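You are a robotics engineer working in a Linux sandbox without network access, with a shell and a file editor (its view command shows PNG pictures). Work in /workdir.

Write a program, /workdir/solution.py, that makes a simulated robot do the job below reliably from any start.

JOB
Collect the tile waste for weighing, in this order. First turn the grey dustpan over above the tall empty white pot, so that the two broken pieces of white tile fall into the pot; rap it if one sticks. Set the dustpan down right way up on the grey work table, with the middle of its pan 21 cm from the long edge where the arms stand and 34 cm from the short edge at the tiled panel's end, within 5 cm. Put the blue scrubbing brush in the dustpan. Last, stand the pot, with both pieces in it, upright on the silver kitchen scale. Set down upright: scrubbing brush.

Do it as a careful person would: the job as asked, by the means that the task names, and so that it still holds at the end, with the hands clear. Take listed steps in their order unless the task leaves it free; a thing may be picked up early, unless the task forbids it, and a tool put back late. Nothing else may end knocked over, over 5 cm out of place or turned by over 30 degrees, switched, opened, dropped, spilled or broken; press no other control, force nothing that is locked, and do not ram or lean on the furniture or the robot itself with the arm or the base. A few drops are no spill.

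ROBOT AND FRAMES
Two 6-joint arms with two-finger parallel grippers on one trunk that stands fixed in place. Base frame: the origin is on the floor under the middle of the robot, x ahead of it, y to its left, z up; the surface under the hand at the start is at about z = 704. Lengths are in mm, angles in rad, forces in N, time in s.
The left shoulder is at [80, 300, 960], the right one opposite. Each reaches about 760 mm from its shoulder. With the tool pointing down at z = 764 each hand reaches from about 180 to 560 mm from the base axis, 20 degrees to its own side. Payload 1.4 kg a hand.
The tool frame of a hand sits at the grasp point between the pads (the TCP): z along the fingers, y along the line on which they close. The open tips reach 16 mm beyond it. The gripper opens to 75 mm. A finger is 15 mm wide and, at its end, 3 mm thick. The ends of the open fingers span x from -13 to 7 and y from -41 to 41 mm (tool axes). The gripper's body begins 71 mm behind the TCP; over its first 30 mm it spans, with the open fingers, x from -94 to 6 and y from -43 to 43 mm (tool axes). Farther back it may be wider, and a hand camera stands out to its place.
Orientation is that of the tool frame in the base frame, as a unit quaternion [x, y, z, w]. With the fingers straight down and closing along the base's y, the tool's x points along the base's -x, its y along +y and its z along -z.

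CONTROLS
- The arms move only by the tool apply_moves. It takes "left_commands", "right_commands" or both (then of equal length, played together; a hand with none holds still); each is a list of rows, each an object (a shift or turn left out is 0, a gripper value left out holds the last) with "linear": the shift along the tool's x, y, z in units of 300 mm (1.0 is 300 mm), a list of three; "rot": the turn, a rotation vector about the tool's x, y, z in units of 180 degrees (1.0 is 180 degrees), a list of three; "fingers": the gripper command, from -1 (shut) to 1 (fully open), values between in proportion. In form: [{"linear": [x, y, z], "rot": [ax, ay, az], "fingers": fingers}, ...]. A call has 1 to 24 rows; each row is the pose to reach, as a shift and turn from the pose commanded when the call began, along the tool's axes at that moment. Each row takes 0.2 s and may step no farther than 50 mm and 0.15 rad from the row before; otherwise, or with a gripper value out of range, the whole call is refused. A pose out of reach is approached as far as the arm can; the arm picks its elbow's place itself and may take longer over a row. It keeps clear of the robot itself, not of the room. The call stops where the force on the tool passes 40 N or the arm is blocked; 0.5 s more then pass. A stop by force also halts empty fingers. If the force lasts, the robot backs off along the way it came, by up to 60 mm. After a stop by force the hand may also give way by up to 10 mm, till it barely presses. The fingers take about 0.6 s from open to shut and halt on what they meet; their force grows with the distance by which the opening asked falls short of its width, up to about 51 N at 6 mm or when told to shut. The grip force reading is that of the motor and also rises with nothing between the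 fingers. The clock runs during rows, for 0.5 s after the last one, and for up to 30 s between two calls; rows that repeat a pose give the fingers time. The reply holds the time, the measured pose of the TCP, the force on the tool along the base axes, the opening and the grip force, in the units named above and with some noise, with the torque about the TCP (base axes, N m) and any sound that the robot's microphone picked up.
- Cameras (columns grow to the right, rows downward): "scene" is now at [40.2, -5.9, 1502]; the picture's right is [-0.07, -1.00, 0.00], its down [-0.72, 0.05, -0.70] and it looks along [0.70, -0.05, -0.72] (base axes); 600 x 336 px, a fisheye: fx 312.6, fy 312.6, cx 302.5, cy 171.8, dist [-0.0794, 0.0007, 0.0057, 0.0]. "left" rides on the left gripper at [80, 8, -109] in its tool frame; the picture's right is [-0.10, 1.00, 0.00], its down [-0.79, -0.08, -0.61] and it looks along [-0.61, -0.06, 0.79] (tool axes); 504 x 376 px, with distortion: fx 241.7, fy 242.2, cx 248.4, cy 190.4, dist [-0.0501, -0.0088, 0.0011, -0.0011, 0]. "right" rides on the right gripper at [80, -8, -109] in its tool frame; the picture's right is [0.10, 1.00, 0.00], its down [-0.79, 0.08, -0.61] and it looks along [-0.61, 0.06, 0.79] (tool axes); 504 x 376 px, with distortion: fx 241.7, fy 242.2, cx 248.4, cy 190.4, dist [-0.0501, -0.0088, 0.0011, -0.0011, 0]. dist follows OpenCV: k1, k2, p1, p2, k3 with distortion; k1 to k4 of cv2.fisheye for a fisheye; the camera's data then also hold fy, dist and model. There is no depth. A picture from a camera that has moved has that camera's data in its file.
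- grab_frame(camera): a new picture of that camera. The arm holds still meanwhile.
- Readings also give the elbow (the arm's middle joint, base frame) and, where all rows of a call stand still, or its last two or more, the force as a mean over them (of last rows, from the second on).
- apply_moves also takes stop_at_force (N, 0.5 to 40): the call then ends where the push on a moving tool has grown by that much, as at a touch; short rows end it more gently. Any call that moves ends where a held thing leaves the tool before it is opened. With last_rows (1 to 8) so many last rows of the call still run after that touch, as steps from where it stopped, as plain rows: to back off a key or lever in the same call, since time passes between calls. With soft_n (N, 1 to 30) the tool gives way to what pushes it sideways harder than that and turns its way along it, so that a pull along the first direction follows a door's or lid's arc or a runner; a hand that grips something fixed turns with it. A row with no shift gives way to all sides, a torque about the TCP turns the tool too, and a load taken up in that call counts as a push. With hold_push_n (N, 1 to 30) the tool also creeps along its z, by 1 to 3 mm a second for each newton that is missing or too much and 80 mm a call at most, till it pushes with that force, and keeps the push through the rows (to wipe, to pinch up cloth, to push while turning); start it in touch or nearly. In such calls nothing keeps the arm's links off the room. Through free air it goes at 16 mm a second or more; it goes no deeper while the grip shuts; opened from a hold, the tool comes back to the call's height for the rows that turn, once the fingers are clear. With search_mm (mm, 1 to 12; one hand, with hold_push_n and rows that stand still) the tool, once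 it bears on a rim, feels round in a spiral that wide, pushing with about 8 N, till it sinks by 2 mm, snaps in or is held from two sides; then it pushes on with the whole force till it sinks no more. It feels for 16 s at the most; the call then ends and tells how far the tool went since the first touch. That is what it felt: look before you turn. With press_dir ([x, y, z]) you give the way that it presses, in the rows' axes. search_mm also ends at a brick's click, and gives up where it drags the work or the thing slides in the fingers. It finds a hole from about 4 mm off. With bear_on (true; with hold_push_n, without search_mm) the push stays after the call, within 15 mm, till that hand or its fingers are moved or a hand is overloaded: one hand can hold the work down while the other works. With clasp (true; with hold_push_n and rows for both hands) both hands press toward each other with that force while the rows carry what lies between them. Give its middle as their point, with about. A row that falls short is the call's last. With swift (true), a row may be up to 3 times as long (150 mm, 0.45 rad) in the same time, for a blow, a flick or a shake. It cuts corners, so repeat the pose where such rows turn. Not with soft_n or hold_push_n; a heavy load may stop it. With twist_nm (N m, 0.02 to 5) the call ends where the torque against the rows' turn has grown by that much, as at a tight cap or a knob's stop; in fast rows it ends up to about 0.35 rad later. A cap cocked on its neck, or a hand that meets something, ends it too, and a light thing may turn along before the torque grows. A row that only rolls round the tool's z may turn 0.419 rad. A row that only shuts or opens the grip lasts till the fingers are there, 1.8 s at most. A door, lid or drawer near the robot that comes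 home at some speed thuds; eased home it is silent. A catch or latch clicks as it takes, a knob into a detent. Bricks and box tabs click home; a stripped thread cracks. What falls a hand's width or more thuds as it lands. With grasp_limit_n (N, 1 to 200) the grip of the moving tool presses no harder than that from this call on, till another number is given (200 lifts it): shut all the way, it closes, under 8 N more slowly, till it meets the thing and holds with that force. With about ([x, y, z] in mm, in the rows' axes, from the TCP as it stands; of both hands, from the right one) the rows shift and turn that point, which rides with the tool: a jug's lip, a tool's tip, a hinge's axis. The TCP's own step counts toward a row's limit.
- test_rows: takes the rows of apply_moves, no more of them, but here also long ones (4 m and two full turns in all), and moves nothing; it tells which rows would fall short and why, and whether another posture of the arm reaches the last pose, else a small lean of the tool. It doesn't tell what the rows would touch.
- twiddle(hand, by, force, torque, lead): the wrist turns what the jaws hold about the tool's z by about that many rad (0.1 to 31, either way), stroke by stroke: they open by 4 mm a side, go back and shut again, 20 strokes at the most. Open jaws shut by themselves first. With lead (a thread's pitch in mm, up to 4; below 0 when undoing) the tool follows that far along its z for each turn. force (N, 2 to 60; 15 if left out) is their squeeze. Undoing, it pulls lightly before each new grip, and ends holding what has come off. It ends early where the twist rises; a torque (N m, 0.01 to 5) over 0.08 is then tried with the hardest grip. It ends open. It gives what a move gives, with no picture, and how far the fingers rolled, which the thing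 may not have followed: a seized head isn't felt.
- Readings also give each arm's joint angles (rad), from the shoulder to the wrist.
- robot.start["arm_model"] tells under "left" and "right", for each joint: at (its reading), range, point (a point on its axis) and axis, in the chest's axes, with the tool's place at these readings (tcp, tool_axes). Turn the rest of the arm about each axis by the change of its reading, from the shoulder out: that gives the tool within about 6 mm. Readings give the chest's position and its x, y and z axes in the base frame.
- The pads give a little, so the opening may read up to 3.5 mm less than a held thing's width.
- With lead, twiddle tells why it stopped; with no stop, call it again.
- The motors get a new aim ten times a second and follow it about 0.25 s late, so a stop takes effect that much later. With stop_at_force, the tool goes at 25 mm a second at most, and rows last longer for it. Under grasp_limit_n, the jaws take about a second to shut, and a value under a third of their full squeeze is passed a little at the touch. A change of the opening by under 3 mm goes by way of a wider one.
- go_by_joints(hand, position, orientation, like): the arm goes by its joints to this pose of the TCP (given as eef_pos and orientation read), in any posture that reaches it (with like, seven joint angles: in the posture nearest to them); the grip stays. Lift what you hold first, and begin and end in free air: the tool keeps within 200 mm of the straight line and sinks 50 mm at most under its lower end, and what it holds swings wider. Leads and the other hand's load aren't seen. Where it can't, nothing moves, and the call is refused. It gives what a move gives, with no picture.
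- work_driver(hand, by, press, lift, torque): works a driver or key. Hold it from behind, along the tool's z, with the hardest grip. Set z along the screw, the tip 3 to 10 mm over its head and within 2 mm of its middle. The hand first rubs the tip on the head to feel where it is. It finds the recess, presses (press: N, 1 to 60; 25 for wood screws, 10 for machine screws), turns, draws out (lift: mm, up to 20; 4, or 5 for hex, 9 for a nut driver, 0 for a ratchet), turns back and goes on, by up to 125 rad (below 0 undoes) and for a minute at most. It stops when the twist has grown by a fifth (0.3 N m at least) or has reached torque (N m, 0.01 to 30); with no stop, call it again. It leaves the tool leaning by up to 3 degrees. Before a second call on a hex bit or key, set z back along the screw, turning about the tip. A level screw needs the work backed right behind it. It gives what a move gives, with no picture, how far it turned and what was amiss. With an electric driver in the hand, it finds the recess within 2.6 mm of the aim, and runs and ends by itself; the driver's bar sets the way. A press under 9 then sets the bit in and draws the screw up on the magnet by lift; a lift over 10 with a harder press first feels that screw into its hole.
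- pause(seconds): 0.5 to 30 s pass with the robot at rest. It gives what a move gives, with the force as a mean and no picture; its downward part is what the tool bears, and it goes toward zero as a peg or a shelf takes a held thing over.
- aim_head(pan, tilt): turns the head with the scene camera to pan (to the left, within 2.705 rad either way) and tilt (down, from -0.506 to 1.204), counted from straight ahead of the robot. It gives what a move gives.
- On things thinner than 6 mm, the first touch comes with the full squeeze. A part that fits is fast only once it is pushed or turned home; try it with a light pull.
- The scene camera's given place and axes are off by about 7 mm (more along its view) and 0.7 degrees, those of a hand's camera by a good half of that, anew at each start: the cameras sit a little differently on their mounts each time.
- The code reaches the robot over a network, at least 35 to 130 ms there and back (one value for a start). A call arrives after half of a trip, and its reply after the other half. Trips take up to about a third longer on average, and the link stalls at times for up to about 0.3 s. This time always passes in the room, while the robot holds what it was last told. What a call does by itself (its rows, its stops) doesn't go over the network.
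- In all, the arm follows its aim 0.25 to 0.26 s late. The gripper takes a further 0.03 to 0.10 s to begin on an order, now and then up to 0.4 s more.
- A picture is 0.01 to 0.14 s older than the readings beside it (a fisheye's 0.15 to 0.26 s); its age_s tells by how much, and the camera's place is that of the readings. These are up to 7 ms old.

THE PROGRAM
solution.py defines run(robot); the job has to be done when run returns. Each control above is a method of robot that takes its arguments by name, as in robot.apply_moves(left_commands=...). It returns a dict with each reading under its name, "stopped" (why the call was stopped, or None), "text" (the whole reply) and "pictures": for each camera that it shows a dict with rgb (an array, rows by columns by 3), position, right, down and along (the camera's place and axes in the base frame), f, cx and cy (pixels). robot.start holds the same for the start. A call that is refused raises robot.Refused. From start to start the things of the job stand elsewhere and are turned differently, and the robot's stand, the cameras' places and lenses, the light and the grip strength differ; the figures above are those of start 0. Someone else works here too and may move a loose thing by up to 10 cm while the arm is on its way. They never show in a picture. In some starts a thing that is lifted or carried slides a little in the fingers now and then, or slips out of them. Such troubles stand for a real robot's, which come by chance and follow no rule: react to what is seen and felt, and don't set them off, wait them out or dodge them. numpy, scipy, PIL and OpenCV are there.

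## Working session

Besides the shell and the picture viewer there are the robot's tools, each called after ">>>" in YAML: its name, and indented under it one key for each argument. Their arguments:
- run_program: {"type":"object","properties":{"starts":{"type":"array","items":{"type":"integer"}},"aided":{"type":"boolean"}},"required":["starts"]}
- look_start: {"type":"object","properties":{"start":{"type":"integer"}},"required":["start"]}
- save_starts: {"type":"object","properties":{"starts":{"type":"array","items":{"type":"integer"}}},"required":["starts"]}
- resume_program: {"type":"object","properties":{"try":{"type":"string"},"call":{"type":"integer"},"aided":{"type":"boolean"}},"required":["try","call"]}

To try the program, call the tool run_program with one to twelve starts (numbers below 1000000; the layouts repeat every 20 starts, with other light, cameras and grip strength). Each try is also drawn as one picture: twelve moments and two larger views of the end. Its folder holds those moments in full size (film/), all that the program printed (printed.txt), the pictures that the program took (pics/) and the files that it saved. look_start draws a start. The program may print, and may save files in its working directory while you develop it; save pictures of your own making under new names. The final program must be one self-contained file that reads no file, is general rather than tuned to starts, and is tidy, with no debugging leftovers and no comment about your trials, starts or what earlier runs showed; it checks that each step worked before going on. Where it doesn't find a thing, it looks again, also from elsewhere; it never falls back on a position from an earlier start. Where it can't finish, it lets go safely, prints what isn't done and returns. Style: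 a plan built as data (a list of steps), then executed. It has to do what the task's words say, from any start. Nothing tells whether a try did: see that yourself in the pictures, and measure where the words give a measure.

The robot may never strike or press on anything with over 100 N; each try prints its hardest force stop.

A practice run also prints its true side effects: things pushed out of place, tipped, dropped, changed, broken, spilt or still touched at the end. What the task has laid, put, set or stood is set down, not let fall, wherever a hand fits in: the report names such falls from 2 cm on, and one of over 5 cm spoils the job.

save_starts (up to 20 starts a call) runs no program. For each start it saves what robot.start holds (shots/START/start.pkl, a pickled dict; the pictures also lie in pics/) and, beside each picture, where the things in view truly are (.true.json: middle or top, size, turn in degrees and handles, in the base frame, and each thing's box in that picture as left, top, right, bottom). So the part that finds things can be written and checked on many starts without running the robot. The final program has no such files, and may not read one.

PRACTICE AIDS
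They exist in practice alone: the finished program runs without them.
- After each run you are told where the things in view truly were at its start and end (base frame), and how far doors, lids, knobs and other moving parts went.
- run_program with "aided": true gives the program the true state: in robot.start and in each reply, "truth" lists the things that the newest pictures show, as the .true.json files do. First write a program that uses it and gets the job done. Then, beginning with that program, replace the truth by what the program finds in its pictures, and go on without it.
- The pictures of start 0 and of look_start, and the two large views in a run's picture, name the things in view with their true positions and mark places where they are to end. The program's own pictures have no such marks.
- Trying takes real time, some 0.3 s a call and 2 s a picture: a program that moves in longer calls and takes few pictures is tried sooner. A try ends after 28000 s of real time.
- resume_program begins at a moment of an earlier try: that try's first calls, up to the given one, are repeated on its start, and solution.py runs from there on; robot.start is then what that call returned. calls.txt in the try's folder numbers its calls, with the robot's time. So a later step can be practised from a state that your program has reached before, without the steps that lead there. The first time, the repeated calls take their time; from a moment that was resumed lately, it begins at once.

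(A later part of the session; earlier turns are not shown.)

```bash
cd /workdir; cat p4_arms.py
```

```text
# ---------------------------------------------------------------- the arms

DOWN = turn(0, 180)
JOINT_LOW = np.array([-2.58, -1.536, 0.24, -1.536, -1.536, -2.059])
JOINT_HIGH = np.array([2.58, 2.059, 3.054, 1.536, 1.536, 2.059])


class Mishap(Exception):
    """Something went wrong that a new look and a new try may mend."""


def from_shoulder(hand, position):
    return position[:3] - (60, 300 * SIDE[hand], 960)


def bearing(hand, pose):
    x, y, _ = from_shoulder(hand, pose[:3, 3])
    return np.degrees(np.arctan2(y, x))


def ease(hand, pose):
    """How far (rad) the joints stay from their limits with the tool there; below 0 if out of reach."""
    upper, fore, wrist = 264.0, 252.2, 74.0
    x, y, z = from_shoulder(hand, place(pose, (-43.5, 0, -166.6)))
    swing = np.arctan2(y, x)
    tool_x, _, tool_z = (turn(-np.degrees(swing)) @ pose)[:3, :3].T
    dip = np.arctan2(tool_z[0], tool_z[2]) % (2 * np.pi)
    out, up = np.hypot(x, y) - 20 - wrist * np.sin(dip), z - wrist * np.cos(dip)
    stretch = (out ** 2 + up ** 2 - upper ** 2 - fore ** 2) / (2 * upper * fore)
    if abs(stretch) > 1:
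        return 5 * (1 - abs(stretch))
    bend = np.arccos(stretch)
    lift = np.arctan2(out, up) - np.arctan2(fore * np.sin(bend), upper + fore * stretch)
    unrolled = np.array([np.cos(dip), 0, -np.sin(dip)])
    roll = np.arctan2(np.cross(unrolled, tool_x) @ tool_z, unrolled @ tool_x)
    joints = np.array([swing, lift, bend + 0.24, dip - lift - bend - 0.24, np.arcsin(tool_z[1]), roll])
    return np.minimum(joints - JOINT_LOW, JOINT_HIGH - joints).min()


class Arm:
    """One arm. Its joints are soft, so every move is counted from where the tool is read to be.

    While it holds a load, `grasp` is the tool's pose in the load's frame, and `bias` the twist
    from where the scene camera has the tool to where the readings have it.
    """

    def __init__(self, robot, hand, readings):
        self.robot, self.hand, self.readings = robot, hand, readings
        self.load, self.grasp, self.bias = None, np.eye(4), np.zeros(6)

    @property
    def tool(self):
        rotation = Rotation.from_quat(self.readings[self.hand + "_orientation"]).as_matrix()
        return frame(self.readings[self.hand + "_eef_pos"], rotation)

    @property
    def opening(self):
        return self.readings[self.hand + "_gripper_width"]

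    @property
    def load_pose(self):
        return twisted(self.tool, -self.bias) @ inv(self.grasp)

    def walls(self):
        """Triangles around the arm and its hand, a little oversize."""
        inner = self.opening / 2 - 4
        fingers = [np.r_[box([-15, 10], [s * inner, s * (inner + 11)], [20]),
                         box([-94, 12], [s * inner, s * (inner + 33)], [-71])] for s in (1, -1)]
        hand = [place(self.tool, part) for part in fingers + [box([-96, 12], [-52, 52], [-68, -200])]]
        shoulder, elbow = np.array([80, 300 * SIDE[self.hand], 960]), np.array(self.readings[self.hand + "_elbow"])
        wrist, block = place(self.tool, (-43.5, 0, -200)), box(*[(-48, 48)] * 3)
        limbs = [np.r_[a + block, b + block] for a, b in ((shoulder, elbow), (elbow, wrist))]
        return np.concatenate([shell(part) for part in hand + limbs])

    def send(self, rows, **options):
        """Play the rows; returns how many of them are done with."""
        reply = self.robot.apply_moves(**{self.hand + "_commands": rows}, **options)
        self.readings.update(reply)
        if self.load and self.opening < THINGS[self.load].widths[0]:
            name, self.load = self.load, None
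            raise Mishap(f"the {name} left the fingers")
        if reply["stopped"]:
            if "left the tool" not in reply["stopped"]:
                raise Mishap(f"the {self.hand} arm was stopped: {reply['stopped']}")
            return 1
        short = re.search(r"as far as the arm can: rows? (\d+)", reply["text"])
        return int(short.group(1)) if short else len(rows)

    def move(self, *poses, mm=30.0, degrees=6.0, retries=3, **options):
        """Go through the poses, by at most so many mm and degrees a row."""
        path = [self.tool]
        for pose in poses:
            start = path[-1]
            count = max(1, int(np.ceil(np.max(np.divide(apart(start, pose), (mm, degrees))))))
            path += [twisted(start, twist_between(start, pose) * (k + 1) / count) for k in range(count)]
        while len(path) > 1:
            twists = [twist_between(np.eye(4), inv(path[0]) @ pose) for pose in path[1:25]]
            done = self.send([{"linear": list(t[:3] / 300), "rot": list(t[3:] / np.pi)} for t in twists], **options)
            path = path[done:]
            if done < len(twists):
                ahead = [pose for pose in path[1:] if ease(self.hand, pose) > 0.1]
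                if ahead and not retries:
                    raise Mishap(f"the {self.hand} arm cannot follow its way")
                return ahead and self.move(*ahead, mm=mm, degrees=degrees, retries=retries - 1, **options)

    def settle(self, pose, mm=2.5, degrees=1.2, tries=3):
        """Take out what the tool still trails the pose."""
        for _ in range(tries):
            if np.all(np.less(apart(self.tool, pose), (mm, degrees))):
                return
            self.move(pose, mm=15, degrees=3.5)

    def fingers(self, opening):
        self.send([{"fingers": opening / 37.5 - 1}] * 2)

    def rap(self):
        """A few sharp strokes, to jolt loose what sticks to the load."""
        stroke = self.tool[:3, :3].T @ (-0.08, 0, 0.04)
        self.send([{"linear": list(stroke * k)} for k in (1, 0, 0) * 3], swift=True)

    def tool_for(self, load_pose):
        return twisted(load_pose @ self.grasp, self.bias)

    def carry(self, *load_poses, **pace):
        self.move(*map(self.tool_for, load_poses), **pace)

    def set_down(self, load_pose):
        """Lower the load until the tool sinks no more, let go and draw the fingers out."""
        self.carry(shift(z=-5) @ load_pose, mm=10, degrees=3)
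        for _ in range(6):
            before = self.tool
            self.move(shift(z=-9) @ before, mm=9)
            if before[2, 3] - self.tool[2, 3] < 3:
                break
        thing, self.load = THINGS[self.load], None
        self.fingers(thing.opening)
        self.move(shift(z=thing.clearance) @ self.tool, mm=20)

    def gateway(self):
        return shift(340, 430 * SIDE[self.hand], 950) @ turn(25 * SIDE[self.hand], -30) @ DOWN

    def park(self):
        """Rise and swing aside, out of the scene camera's view of the table."""
        aside = shift(230, 580 * SIDE[self.hand], 980) @ turn(60 * SIDE[self.hand], -30) @ DOWN
        if apart(self.tool, aside)[0] > 60:
            rise = shift(z=np.clip(900 - self.tool[2, 3], 0, None)) @ self.tool
            self.move(rise, self.gateway(), aside, mm=45, degrees=8)
```

```bash
cd /workdir; cat p5_job.py; cat harness.py; cat mk.sh; cat dev.py
```

```text
# ---------------------------------------------------------------- the work place

@dataclass
class Thing:
    xs: tuple                 # where on the table to look for it
    ys: tuple
    yaws: range
    sure: float               # the least quality of a true fit in the scene camera
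    sure_near: float = 0.0    # and in a hand's camera
    widths: tuple = ()        # what the fingers read when they hold it
    opening: float = 0.0      # of the fingers, on the way to it and from it
    clearance: float = 0.0    # the rise that takes the fingers clear of it


THINGS = {
    "table": Thing((160, 440), (380, 700), range(-20, 21, 2), 0.6),
    "scale": Thing((260, 680), (-620, 100), range(-90, 90, 6), 0.55),
    "dustpan": Thing((330, 720), (-250, 480), range(-180, 180, 6), 0.58, 0.6, (1.2, 7), 44, 65),
    "pot": Thing((300, 720), (-520, 300), range(1), 0.4, 0.42, (1.5, 9), 48, 75),
    "brush": Thing((240, 720), (-100, 640), range(-180, 180, 10), 0.36, 0.4, (12, 34), 66, 60),
}


class Job:
    """The robot and what it has found out; `poses` are as the scene camera has them."""

    def __init__(self, robot):
        self.robot, self.readings = robot, dict(robot.aim_head(pan=0, tilt=1.1))
        self.left, self.right = (Arm(robot, hand, self.readings) for hand in SIDE)
        self.poses, self.eye_error = {}, None

    def look(self, camera, but=None):
        walls = [arm.walls() for arm in (self.left, self.right)]
        walls += [place(arm.load_pose, SHAPES[arm.load].walls) for arm in (self.left, self.right)
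                  if arm.load not in (None, but)]
        view = View(self.robot.grab_frame(camera=camera)["pictures"][camera], np.concatenate(walls))
        if camera == "scene":
            view.eye[2] -= self.eye_error or 0
        return view

    def find(self, view, name):
        """The pose of a thing anywhere on the table, or None."""
        thing, shape = THINGS[name], SHAPES[name]
        guesses = candidates(view, shape, thing.xs, thing.ys, thing.yaws)
        if name in self.poses:
            guesses.append(self.poses[name])
        pose, quality = max((fit(view, shape, g, doubt(g, (6, 6, 2), (0.4, 0.4, 3))) for g in guesses), key=lambda f: f[1])
        return pose if quality > thing.sure else None

    def survey(self, *names):
        """Swing both arms aside and find these things anew."""
        self.right.park()
        self.left.park()
        view = self.look("scene")
        if self.eye_error is None:
            pan = self.find(view, "dustpan")
            if pan is not None:
                self.eye_error = fit(view, SHAPES["dustpan"], pan, doubt(pan, 12, (0.6, 0.6, 2)))[0][2, 3] - TABLE_Z
                view.eye[2] -= self.eye_error
        for name in names:
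            pose = self.find(view, name)
            if pose is None:
                raise Mishap(f"the {name} is not to be seen")
            self.poses[name] = upright(pose)
        return view

    def pick(self, arm, name, grasp, stations):
        """Close in through the stations, looking at each, and take hold; all poses are in the thing's frame."""
        thing, shape, seen = THINGS[name], SHAPES[name], self.poses[name]
        arm.fingers(thing.opening)
        first = seen @ stations[0]
        arm.move(arm.gateway(), shift(z=max(0, 900 - first[2, 3])) @ first, mm=45, degrees=8)
        mm, degrees = (14, 14, 8), 3.0
        for station in stations + [grasp]:
            for _ in range(4):
                arm.move(seen @ station, mm=20)
                arm.settle(seen @ station, tries=3 if station is grasp else 1)
                covariance = doubt(seen, mm, (0, 0, degrees)) + doubt(seen, 0, degrees, arm.tool[:3, 3])
                pose, quality = fit(self.look(arm.hand), shape, seen, covariance)
                if quality < thing.sure_near:
                    raise Mishap(f"the {name} is not where it was")
                pose = unspun(name, pose, seen)
                off = apart(seen @ grasp, pose @ grasp)[0]
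                seen, (mm, degrees) = pose, (5, 1.5) if station is stations[0] else (4, 0.8)
                if off < (5 if station is grasp else 25):
                    break
        arm.fingers(0)
        if not thing.widths[0] < arm.opening < thing.widths[1]:
            raise Mishap(f"the fingers missed the {name}")
        arm.load, arm.grasp = name, inv(seen) @ arm.tool
        arm.bias = twist_between(self.poses[name] @ arm.grasp, arm.tool)

    def sight_load(self, arm, mm=10, degrees=3.5):
        """See with the scene camera where the load truly is."""
        view, guess = self.look("scene", but=arm.load), arm.load_pose
        pose, quality = fit(view, SHAPES[arm.load], guess, doubt(guess, (mm, mm, 0.6 * mm), degrees, arm.tool[:3, 3]))
        if quality > THINGS[arm.load].sure:
            arm.bias = twist_between(unspun(arm.load, pose, guess) @ arm.grasp, arm.tool)
        return view

    def follow(self, name):
        """Keep up with a thing that stands partly hidden under a load."""
        view, guess = self.look("scene"), self.poses[name]
        pose, quality = fit(view, SHAPES[name], guess, doubt(guess, (8, 8, 1), (0.3, 0.3, 1)))
        if quality < THINGS[name].sure:
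            pose = self.find(view, name)
        if pose is not None:
            self.poses[name] = upright(pose)

    def let_go(self):
        """Put back what the hands hold, and take them clear."""
        for arm in (self.left, self.right):
            if arm.load:
                home = self.poses[arm.load]
                arm.carry(shift(z=max(0, arm.load_pose[2, 3] - home[2, 3])) @ home, shift(z=25) @ home, mm=20, degrees=5)
                arm.set_down(home)
            else:
                arm.fingers(max(arm.opening, 45))
            arm.park()


def upright(pose):
    return shift(*pose[:3, 3]) @ turn(yaw_of(pose))


def unspun(name, pose, guess):
    """The pot looks alike from all sides, so it keeps the turn it was given."""
    return pose @ turn(yaw_of(inv(pose) @ guess)) if name == "pot" else pose


# ---------------------------------------------------------------- the steps

PAN_GRASP = shift(-31, 121, 23) @ turn(0, -42) @ DOWN
PAN_STATIONS = [shift(-69, -61, 92) @ PAN_GRASP, shift(-14, 0, 57) @ PAN_GRASP]
POUR_RANGE = 590
SAG = 15


@dataclass
class Tip:
    """A pose of the dustpan over the pot."""
    angles: tuple             # yaw from the arm's bearing, pitch, roll
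    height: float             # of the pan's lowest corner above the rim
    pace: float               # degrees a row on the way there
    sighted: bool = False     # checked by the scene camera before going on

    def pose(self, job, spout, lift=0):
        """With this point of the pan over the pot's middle, turned aside as far as the arm's reach demands."""
        pot, (yaw, pitch, roll) = job.poses["pot"], self.angles
        options = []
        for aside in range(-16, 17, 4):
            for steeper in range(-9, 10, 3) if roll > 100 else [0]:
                pan = turn(bearing("left", pot) + yaw + aside, pitch + steeper, roll) @ inv(shift(*spout))
                low = place(pan, SHAPES["dustpan"].walls)[..., 2].min()
                pan = shift(*pot[:3, 3]) @ shift(z=POT_HEIGHT + self.height + lift - low) @ pan
                comfort = min(0.3, ease("left", shift(z=SAG) @ job.left.tool_for(pan)))
                options.append((comfort - 0.004 * abs(aside) - 0.008 * abs(steeper), pan))
        return max(options, key=lambda option: option[0])[1]


# What lies on the lip slides off as the pan tilts. What the lip's ridge holds back
# gathers at the right wall, and drops from there as the pan turns over.
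TILT = [Tip((15, 1, 0), 38, 5, True), Tip((15, 12, 0), 28, 3, True), Tip((15, 30, 0), 16, 1.2), Tip((10, 12, 0), 35, 3)]
GATHER = [Tip((2, 10, 30), 40, 3), Tip((-6, 10, 52), 40, 3, True)]
TURN_OVER = [Tip((-12, 12, 72), 28, 3, True), Tip((-9, 15, 87), 22, 2.5, True), Tip((-4, 18, 96), 20, 1.5),
             Tip((0, 22, 103), 20, 1), Tip((3, 26, 110), 20, 1), Tip((6, 35, 118), 22, 2)]


def pot_grasp(pot):
    """On the right side of the rim, deep and leaning like the wall; in the frame of a pot with no yaw."""
    return turn(bearing("right", pot) - 8) @ shift(0, -62, 94) @ turn(0, 0, 5) @ turn(0, -20) @ DOWN


def carry_pot(job, spot, rise):
    arm = job.right
    start = job.poses["pot"] = shift(*job.poses["pot"][:3, 3])
    grasp = pot_grasp(start)
    job.pick(arm, "pot", grasp, [shift(0, 25, 135) @ grasp, shift(z=75) @ grasp])
    spot = spot @ turn(bearing("right", spot) - bearing("right", start))
    arm.carry(shift(z=rise + 10) @ start, mm=12)
    arm.settle(arm.tool_for(shift(z=rise) @ start), 6, 3, 1)
    above = shift(z=start[2, 3] + rise - spot[2, 3]) @ spot
    arm.carry(above, mm=20)
    job.sight_load(arm, 8, 3)
    arm.settle(arm.tool_for(above), 3, 2, 2)
    arm.set_down(spot)
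    job.poses["pot"] = spot


def pan_goal(job):
    """The pan's frame with the middle of the pan 210 mm from the long edge and 340 mm from the short one."""
    return job.poses["table"] @ shift(210, -340) @ shift(-10)


def gap(points, pose, xs, ys):
    """The distance of points from a rectangle in the pose's frame."""
    local = place(inv(pose), points)[..., :2]
    return norm(local - np.clip(local, (xs[0], ys[0]), (xs[1], ys[1])), axis=-1)


def pan_gap(points, pan):
    return np.minimum(gap(points, pan, (-80, 133), (-122, 122)), gap(points, pan, (-209, -80), (-12, 12)))


def pour_distance(position):
    return norm(from_shoulder("left", position)[:2])


def bring_pot_near(job):
    job.survey("table", "scale", "dustpan", "pot", "brush")
    start = job.poses["pot"][:3, 3]
    if pour_distance(start) < POUR_RANGE:
        return
    spots = start + box(range(-160, 41, 5), range(-60, 161, 5), [0])
    ways = start + np.linspace(0.3, 1, 8)[:, None, None] * (spots - start)
    room = np.min([pan_gap(ways, job.poses["dustpan"]).min(0), pan_gap(spots, pan_goal(job)),
                   gap(spots, job.poses["scale"], (-110, 110), (-85, 85)),
                   place(inv(job.poses["table"]), spots)[:, 0] + 24], 0) - POT_RADIUS
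    excess = np.array([max(0, pour_distance(s) - POUR_RANGE + 25) for s in spots])
    spot = spots[np.argmin(excess + 3 * np.maximum(0, 28 - room) + 0.1 * norm(spots - start, axis=1))]
    carry_pot(job, shift(*spot), 20)


def pot_is_near(job):
    job.survey("pot")
    return pour_distance(job.poses["pot"][:3, 3]) < POUR_RANGE + 35


def lift_pan(job, height):
    arm = job.left
    job.survey("dustpan", "pot", "brush")
    job.pick(arm, "dustpan", PAN_GRASP, PAN_STATIONS)
    arm.move(shift(10, 0, 55) @ twisted(arm.tool, np.radians([0, 0, 0, -6, -3, 0])), mm=12)
    arm.carry(shift(z=height) @ job.poses["dustpan"], mm=25)


def tip_pan(job, tips, spout):
    arm = job.left
    for tip in tips:
        arm.carry(tip.pose(job, spout), degrees=tip.pace)
        if tip.sighted:
            job.sight_load(arm)
            job.follow("pot")
            arm.settle(arm.tool_for(tip.pose(job, spout)), 5, 2, 2)


def pieces_held(job):
    return pieces_in(job.sight_load(job.left), job.left.load_pose)


def empty_pan(job):
    arm = job.left
    stuck = arm.load is not None
    if not stuck:
        lift_pan(job, POT_HEIGHT + 45)
    foremost = pieces_held(job)[:1] or [(0, -36, 0)]
    job.follow("pot")
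    tip_pan(job, TILT, (150, foremost[0][1] - 4, 0))
    tip_pan(job, GATHER, (88, -122, 10))
    spout = (np.mean(pieces_held(job) or [(63, 0, 0)], 0)[0] + 25, -122, 42)
    tip_pan(job, TURN_OVER, spout)
    if stuck:
        arm.rap()
    back = [tip.pose(job, spout, min(5 * k, 15)) for k, tip in enumerate((GATHER + TURN_OVER)[::-1])]
    arm.carry(*back[1:], TILT[0].pose(job, (150, -80, 0), 15), mm=35, degrees=6)


def pan_is_empty(job):
    return not pieces_held(job)


def place_pan(job):
    arm, goal = job.left, pan_goal(job)
    if not arm.load:
        lift_pan(job, 40)
    arm.carry(shift(z=arm.load_pose[2, 3] - TABLE_Z) @ goal, mm=35, degrees=7)
    job.sight_load(arm)
    arm.carry(shift(z=30) @ goal, mm=20)
    job.sight_load(arm)
    arm.settle(arm.tool_for(shift(z=25) @ goal), 4, 2, 2)
    arm.set_down(goal)
    job.poses["dustpan"] = goal


def pan_is_placed(job):
    job.survey("dustpan")
    return apart(job.poses["dustpan"], pan_goal(job))[0] < 28


def place_brush(job):
    job.survey("brush")
    arm, brush, pan = job.left, job.poses["brush"], job.poses["dustpan"]

    def comfort(option):
        grasp, spot, penalty = option
        poses = [shift(z=z) @ base @ grasp for base in (brush, spot) for z in (0, 80)]
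        return min(0.3, *(ease("left", pose) for pose in poses)) - penalty

    options = [(shift(-10, 0, 71) @ turn(flip, lean) @ DOWN, pan @ shift(0, 0, 3) @ turn(across + skew),
                0.003 * abs(lean) + 0.002 * abs(skew))
               for flip in (0, 180) for lean in (0, -10, 10, -20, -30) for across in (90, -90) for skew in (0, -15, 15)]
    grasp, spot, _ = max(options, key=comfort)
    job.pick(arm, "brush", grasp, [shift(z=85) @ grasp, shift(z=45) @ grasp])
    arm.carry(shift(z=80) @ brush, mm=15)
    above = shift(z=75) @ spot
    swing = yaw_of(above @ grasp @ DOWN) - yaw_of(brush @ grasp @ DOWN)
    arm.carry(shift(*(shift(z=80) @ brush + above)[:3, 3] / 2) @ turn(yaw_of(brush) + swing / 2), above, degrees=7)
    job.sight_load(arm, 8, 3)
    arm.settle(arm.tool_for(above), 4, 2, 2)
    arm.set_down(spot)
    job.poses["brush"] = spot


def brush_is_in_pan(job):
    job.survey("dustpan", "brush")
    ends = place(job.poses["brush"], [(-75, 0, 0), (75, 0, 0)])
    return gap(ends, job.poses["dustpan"], (-75, 95), (-118, 118)).max() == 0


def scale_middle(job):
    return shift(*place(job.poses["scale"], (18, 0, SCALE_HEIGHT)))


def weigh_pot(job):
    job.survey("pot", "scale")
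    carry_pot(job, scale_middle(job), 45)


def pot_is_on_scale(job):
    job.survey("pot")
    return apart(job.poses["pot"], scale_middle(job))[0] < 25


PLAN = [
    ("bring the pot within the left arm's range", bring_pot_near, pot_is_near),
    ("turn the dustpan over above the pot", empty_pan, pan_is_empty),
    ("set the dustpan down at its place", place_pan, pan_is_placed),
    ("put the brush in the dustpan", place_brush, brush_is_in_pan),
    ("stand the pot on the scale", weigh_pot, pot_is_on_scale),
]


def run(robot):
    job = Job(robot)
    for index, (title, act, worked) in enumerate(PLAN):
        for _ in range(4):
            try:
                act(job)
                if worked(job):
                    break
                print(f"Once more: {title}.")
            except Mishap as mishap:
                print(f"Once more: {title}, as {mishap}.")
                job.let_go()
        else:
            job.let_go()
            print("Not done:", "; ".join(step[0] for step in PLAN[index:]))
            return
    print("Done.")


# ---- development harness
import pickle as _pk, sys as _sys, builtins as _b
np.set_printoptions(precision=1, suppress=True, linewidth=200)
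_L = []; _K = {}; _J = [None]; _aim = {}
def _say(*a): _b.print(re.sub(r'(?<=\S) +', ' ', re.sub(r'\.(?=[ \]])', '', ' '.join(map(str, a)))).replace('[ ', '['), file=open('full.txt', 'a'))
def print(*a): _say('PRINT', *a); _b.print(*a)
def _who():
    f, out = _sys._getframe(2), []
    while f:
        n = f.f_code.co_name
        if n == '_run': break
        if n[0] not in '_<' and n not in ('send', 'run', 'look'): out.append(n)
        f = f.f_back
    return '/'.join(out[::-1][-4:]) if 'run' else ''
def _note(r):
    t = r.get('truth') or []
    if isinstance(t, dict): t = t['things']
    out = {}
    for x in t:
        n = x['name'] + (' top' if 'top' in x else '')
        if n == 'broken tile piece': n = 'tri' if x['size'][0] > 80 else 'quad'
        out[n] = x
    _K.update(out); return out
from scipy.optimize import least_squares as _lsq
def _pan6(t, guess):
    d = t['dustpan']; c = np.array(d['centre']); h = np.array(d['handles'][0]); top = t.get('dustpan top'); k = np.array([1, 1, 1, .01, .01, .01])
    def res(x):
        T = twisted(guess, x * k)
        r = [place(T, (-38, 0, 32)) - c, place(T, (-156, 0, 49)) - h, [2 * (tilt_of(T) - d['tilt'])], x[3:] * .02]
        if top: r.append(place(T, (0, 0, 5)) - top['top'])
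        return np.concatenate(r)
    return twisted(guess, _lsq(res, np.full(6, .01)).x * k)
def _pourlog(t, r):
    if 'dustpan' not in t or _J[0] is None or _J[0].left.load != 'dustpan': return
    H = frame(r['left_eef_pos'], Rotation.from_quat(r['left_orientation']).as_matrix())
    T = _pan6(t, H @ inv(_J[0].left.grasp)); rim = np.array(_K['mixing pot']['centre']) + (0, 0, 65); e = Rotation.from_matrix(T[:3, :3]).as_euler('ZYX', degrees=True)
    Y = turn(-e[0])
    _say('      TRUE pan', e, 'corner', place(Y, place(T, (133, -122, 1)) - rim).round(), *[f"{n} in pan {place(inv(T), t[n]['centre']).round()} pot {place(Y, t[n]['centre'] - rim).round()}" for n in ('tri', 'quad') if n in t])
_init = Job.__init__
def _i(s, *a): _J[0] = s; _init(s, *a)
Job.__init__ = _i
class _Spy:
    def __init__(s, robot): s._r = robot; s.start = robot.start; s.Refused = robot.Refused; s.read = dict(robot.start); _note(robot.start)
    def __getattr__(s, n):
        def _call(**kw):
            r = getattr(s._r, n)(**kw); t = _note(r)
            if n == 'grab_frame':
                c = kw['camera']
                _L.append(dict(cam=c, pic=r['pictures'][c], truth=t, tag=_who(), fits=[], r={k: v for k, v in s.read.items() if k not in ('pictures', 'truth', 'arm_model')}))
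                _say('  PIC', len(_L) - 1, c, _who(), ' | '.join(f"{k[-6:]} {np.array(t[k]['centre'])} t{t[k].get('tilt')}" for k in ('dustpan', 'mixing pot', 'scrubbing brush', 'tri', 'quad') if k in t))
            else:
                s.read.update(r)
                if n == 'apply_moves':
                    h = 'left' if 'left_commands' in kw else 'right'; rows = kw[h + '_commands']
                    R = Rotation.from_quat(r[h + '_orientation']) * Rotation.from_euler('y', 180, degrees=True)
                    H = frame(r[h + '_eef_pos'], Rotation.from_quat(r[h + '_orientation']).as_matrix()); m = re.search(r"arm can: rows? (\d+)", r['text']); row = rows[int(m.group(1)) - 1 if m else -1]
                    _aim[h] = H if r['stopped'] or h not in _aim else _aim[h] @ frame(np.array(row.get('linear', [0] * 3)) * 300, Rotation.from_rotvec(np.array(row.get('rot', [0] * 3)) * np.pi).as_matrix())
                    lag = twist_between(H, _aim[h]) * np.r_[1, 1, 1, 57.3, 57.3, 57.3]
                    extra = [l for l in r['text'].split('\n') if any(w in l for w in ('sound', 'hear', 'short', 'reach'))]
                    _say(f"{r['time_s']:6.1f}", h[0], _who(), len(rows), np.array(r[h + '_eef_pos']), R.as_euler('ZYX', degrees=True), 'w', r[h + '_gripper_width'], 'F', np.array(r[h + '_wrist_force']).round(), 'lag', lag.round(), 'ease %.2f %.2f' % (ease(h, H), ease(h, _aim[h])), r['stopped'] or '', *extra)
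                    if 'empty_pan' in _who() or 'tip_pan' in _who(): _pourlog(t, r)
            return r
        return _call
_fit = fit
def fit(view, shape, guess, covariance):
    T, q = _fit(view, shape, guess, covariance)
    n = [k for k in SHAPES if SHAPES[k] is shape][0]
    _L[-1]['fits'].append((n, guess, covariance, T, q)); _L[-1]['eye'] = view.eye.copy(); _L[-1]['blockers'] = view.blockers
    if 'find' not in _who(): _say('    fit', n, 'q %.2f' % q, T[:3, 3], Rotation.from_matrix(T[:3, :3]).as_euler('ZYX', degrees=True), 'moved', (T - guess)[:3, 3], '%.1f' % apart(T, guess)[1])
    return T, q
_find = Job.find
def _f(s, view, name, *a, **k):
    T = _find(s, view, name, *a, **k)
    _say('    find', name, None if T is None else (T[:3, 3], round(yaw_of(T))), sorted([round(float(f[4]), 2) for f in _L[-1]['fits'] if f[0] == name])[::-1][:5]); return T
Job.find = _f
_pin = pieces_in
def pieces_in(view, pan):
    p = _pin(view, pan); _L[-1]['pan'] = pan; _say('    pieces', np.array(p).round().tolist()); return p
_run = run
def run(robot):
    try: _run(_Spy(robot))
    finally: _pk.dump(_L, open('log.pkl', 'wb'))
#!/bin/bash
cd /workdir
cat p1_geometry.py p2_models.py p3_vision.py p4_arms.py p5_job.py > final.py
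if [ "$1" = final ]; then cp final.py solution.py; else cat final.py harness.py > solution.py; fi
python3 -c "import solution" && wc -l final.py
exec(''.join(open(f).read() for f in ('p1_geometry.py','p2_models.py','p3_vision.py','p4_arms.py','p5_job.py')))
from data import logs
import time
np.set_printoptions(precision=1,suppress=True,linewidth=200)
def tool(r,h): return frame(r[h+'_eef_pos'],Rotation.from_quat(r[h+'_orientation']).as_matrix())
def view_of(e):
    return View(e['pic'],np.concatenate([Arm(None,h,e['r']).walls() for h in SIDE]))
def true_pose(e,n):
    t=e['known']
    if n=='dustpan': d=t['dustpan']; return on_table(*d['centre'][:2],d['yaw'])@shift(38)
    if n=='pot': return on_table(*t['mixing pot']['centre'][:2])
    if n=='brush': d=t['scrubbing brush']; return on_table(*d['centre'][:2],d['yaw'])
    if n=='scale': d=t['kitchen scale pan top']; return on_table(*d['top'][:2],d['yaw']+90)@shift(-18)
    if n=='table': d=t['work table front strip top']['top']; return on_table(d[0]-140,d[1]+610)
def draw(v,items,scale=1,crop=None,flip=False,walls=False):
    im=cv2.resize(v.rgb[:,:,::-1].astype('u1'),None,fx=scale,fy=scale,interpolation=cv2.INTER_CUBIC)
    if walls:
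        for t in v.blockers:
            for a,b in((0,1),(1,2),(2,0)):
                P=np.linspace(t[a],t[b],20); P=P[(P-v.eye)@v.axes[:,2]>10]
                for u in (v.project(P)+.5)*scale: cv2.circle(im,tuple(np.clip(u,-9,9999).astype(int)),0,(0,255,255),-1)
    for n,T,col in items:
        p=place(T,SHAPES[n].edges(place(inv(T),v.eye),5 if v.fisheye else 3)[0]); p=p[v.shows(p)]
        for u in (v.project(p)+.5)*scale: cv2.circle(im,tuple(u.astype(int)),1,col,-1)
    if crop: im=im[int(crop[1]*scale):int(crop[3]*scale),int(crop[0]*scale):int(crop[2]*scale)]
    return np.ascontiguousarray(im[::-1,::-1] if flip else im)
def sheet(ims,cols,out='pics/a.png'):
    ims=list(ims)
    while len(ims)%cols: ims.append(ims[0]*0)
    cv2.imwrite(out,np.vstack([np.hstack(ims[i:i+cols]) for i in range(0,len(ims),cols)]))
from scipy.optimize import least_squares
def pan6(t,guess):
    d=t['dustpan']; c=np.array(d['centre']); h=np.array(d['handles'][0]); top=t.get('dustpan top')
    def res(x):
        T=twisted(guess,x*[1,1,1,.01,.01,.01])
        r=[place(T,(-38,0,32))-c,place(T,(-156,0,49))-h,[2*(tilt_of(T)-d['tilt'])],x[3:]*.02]
        if top: r.append(place(T,(0,0,5))-top['top'])
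        return np.concatenate(r)
    return twisted(guess,least_squares(res,np.full(6,.01)).x*[1,1,1,.01,.01,.01])
DOWN=turn(0,180)
```

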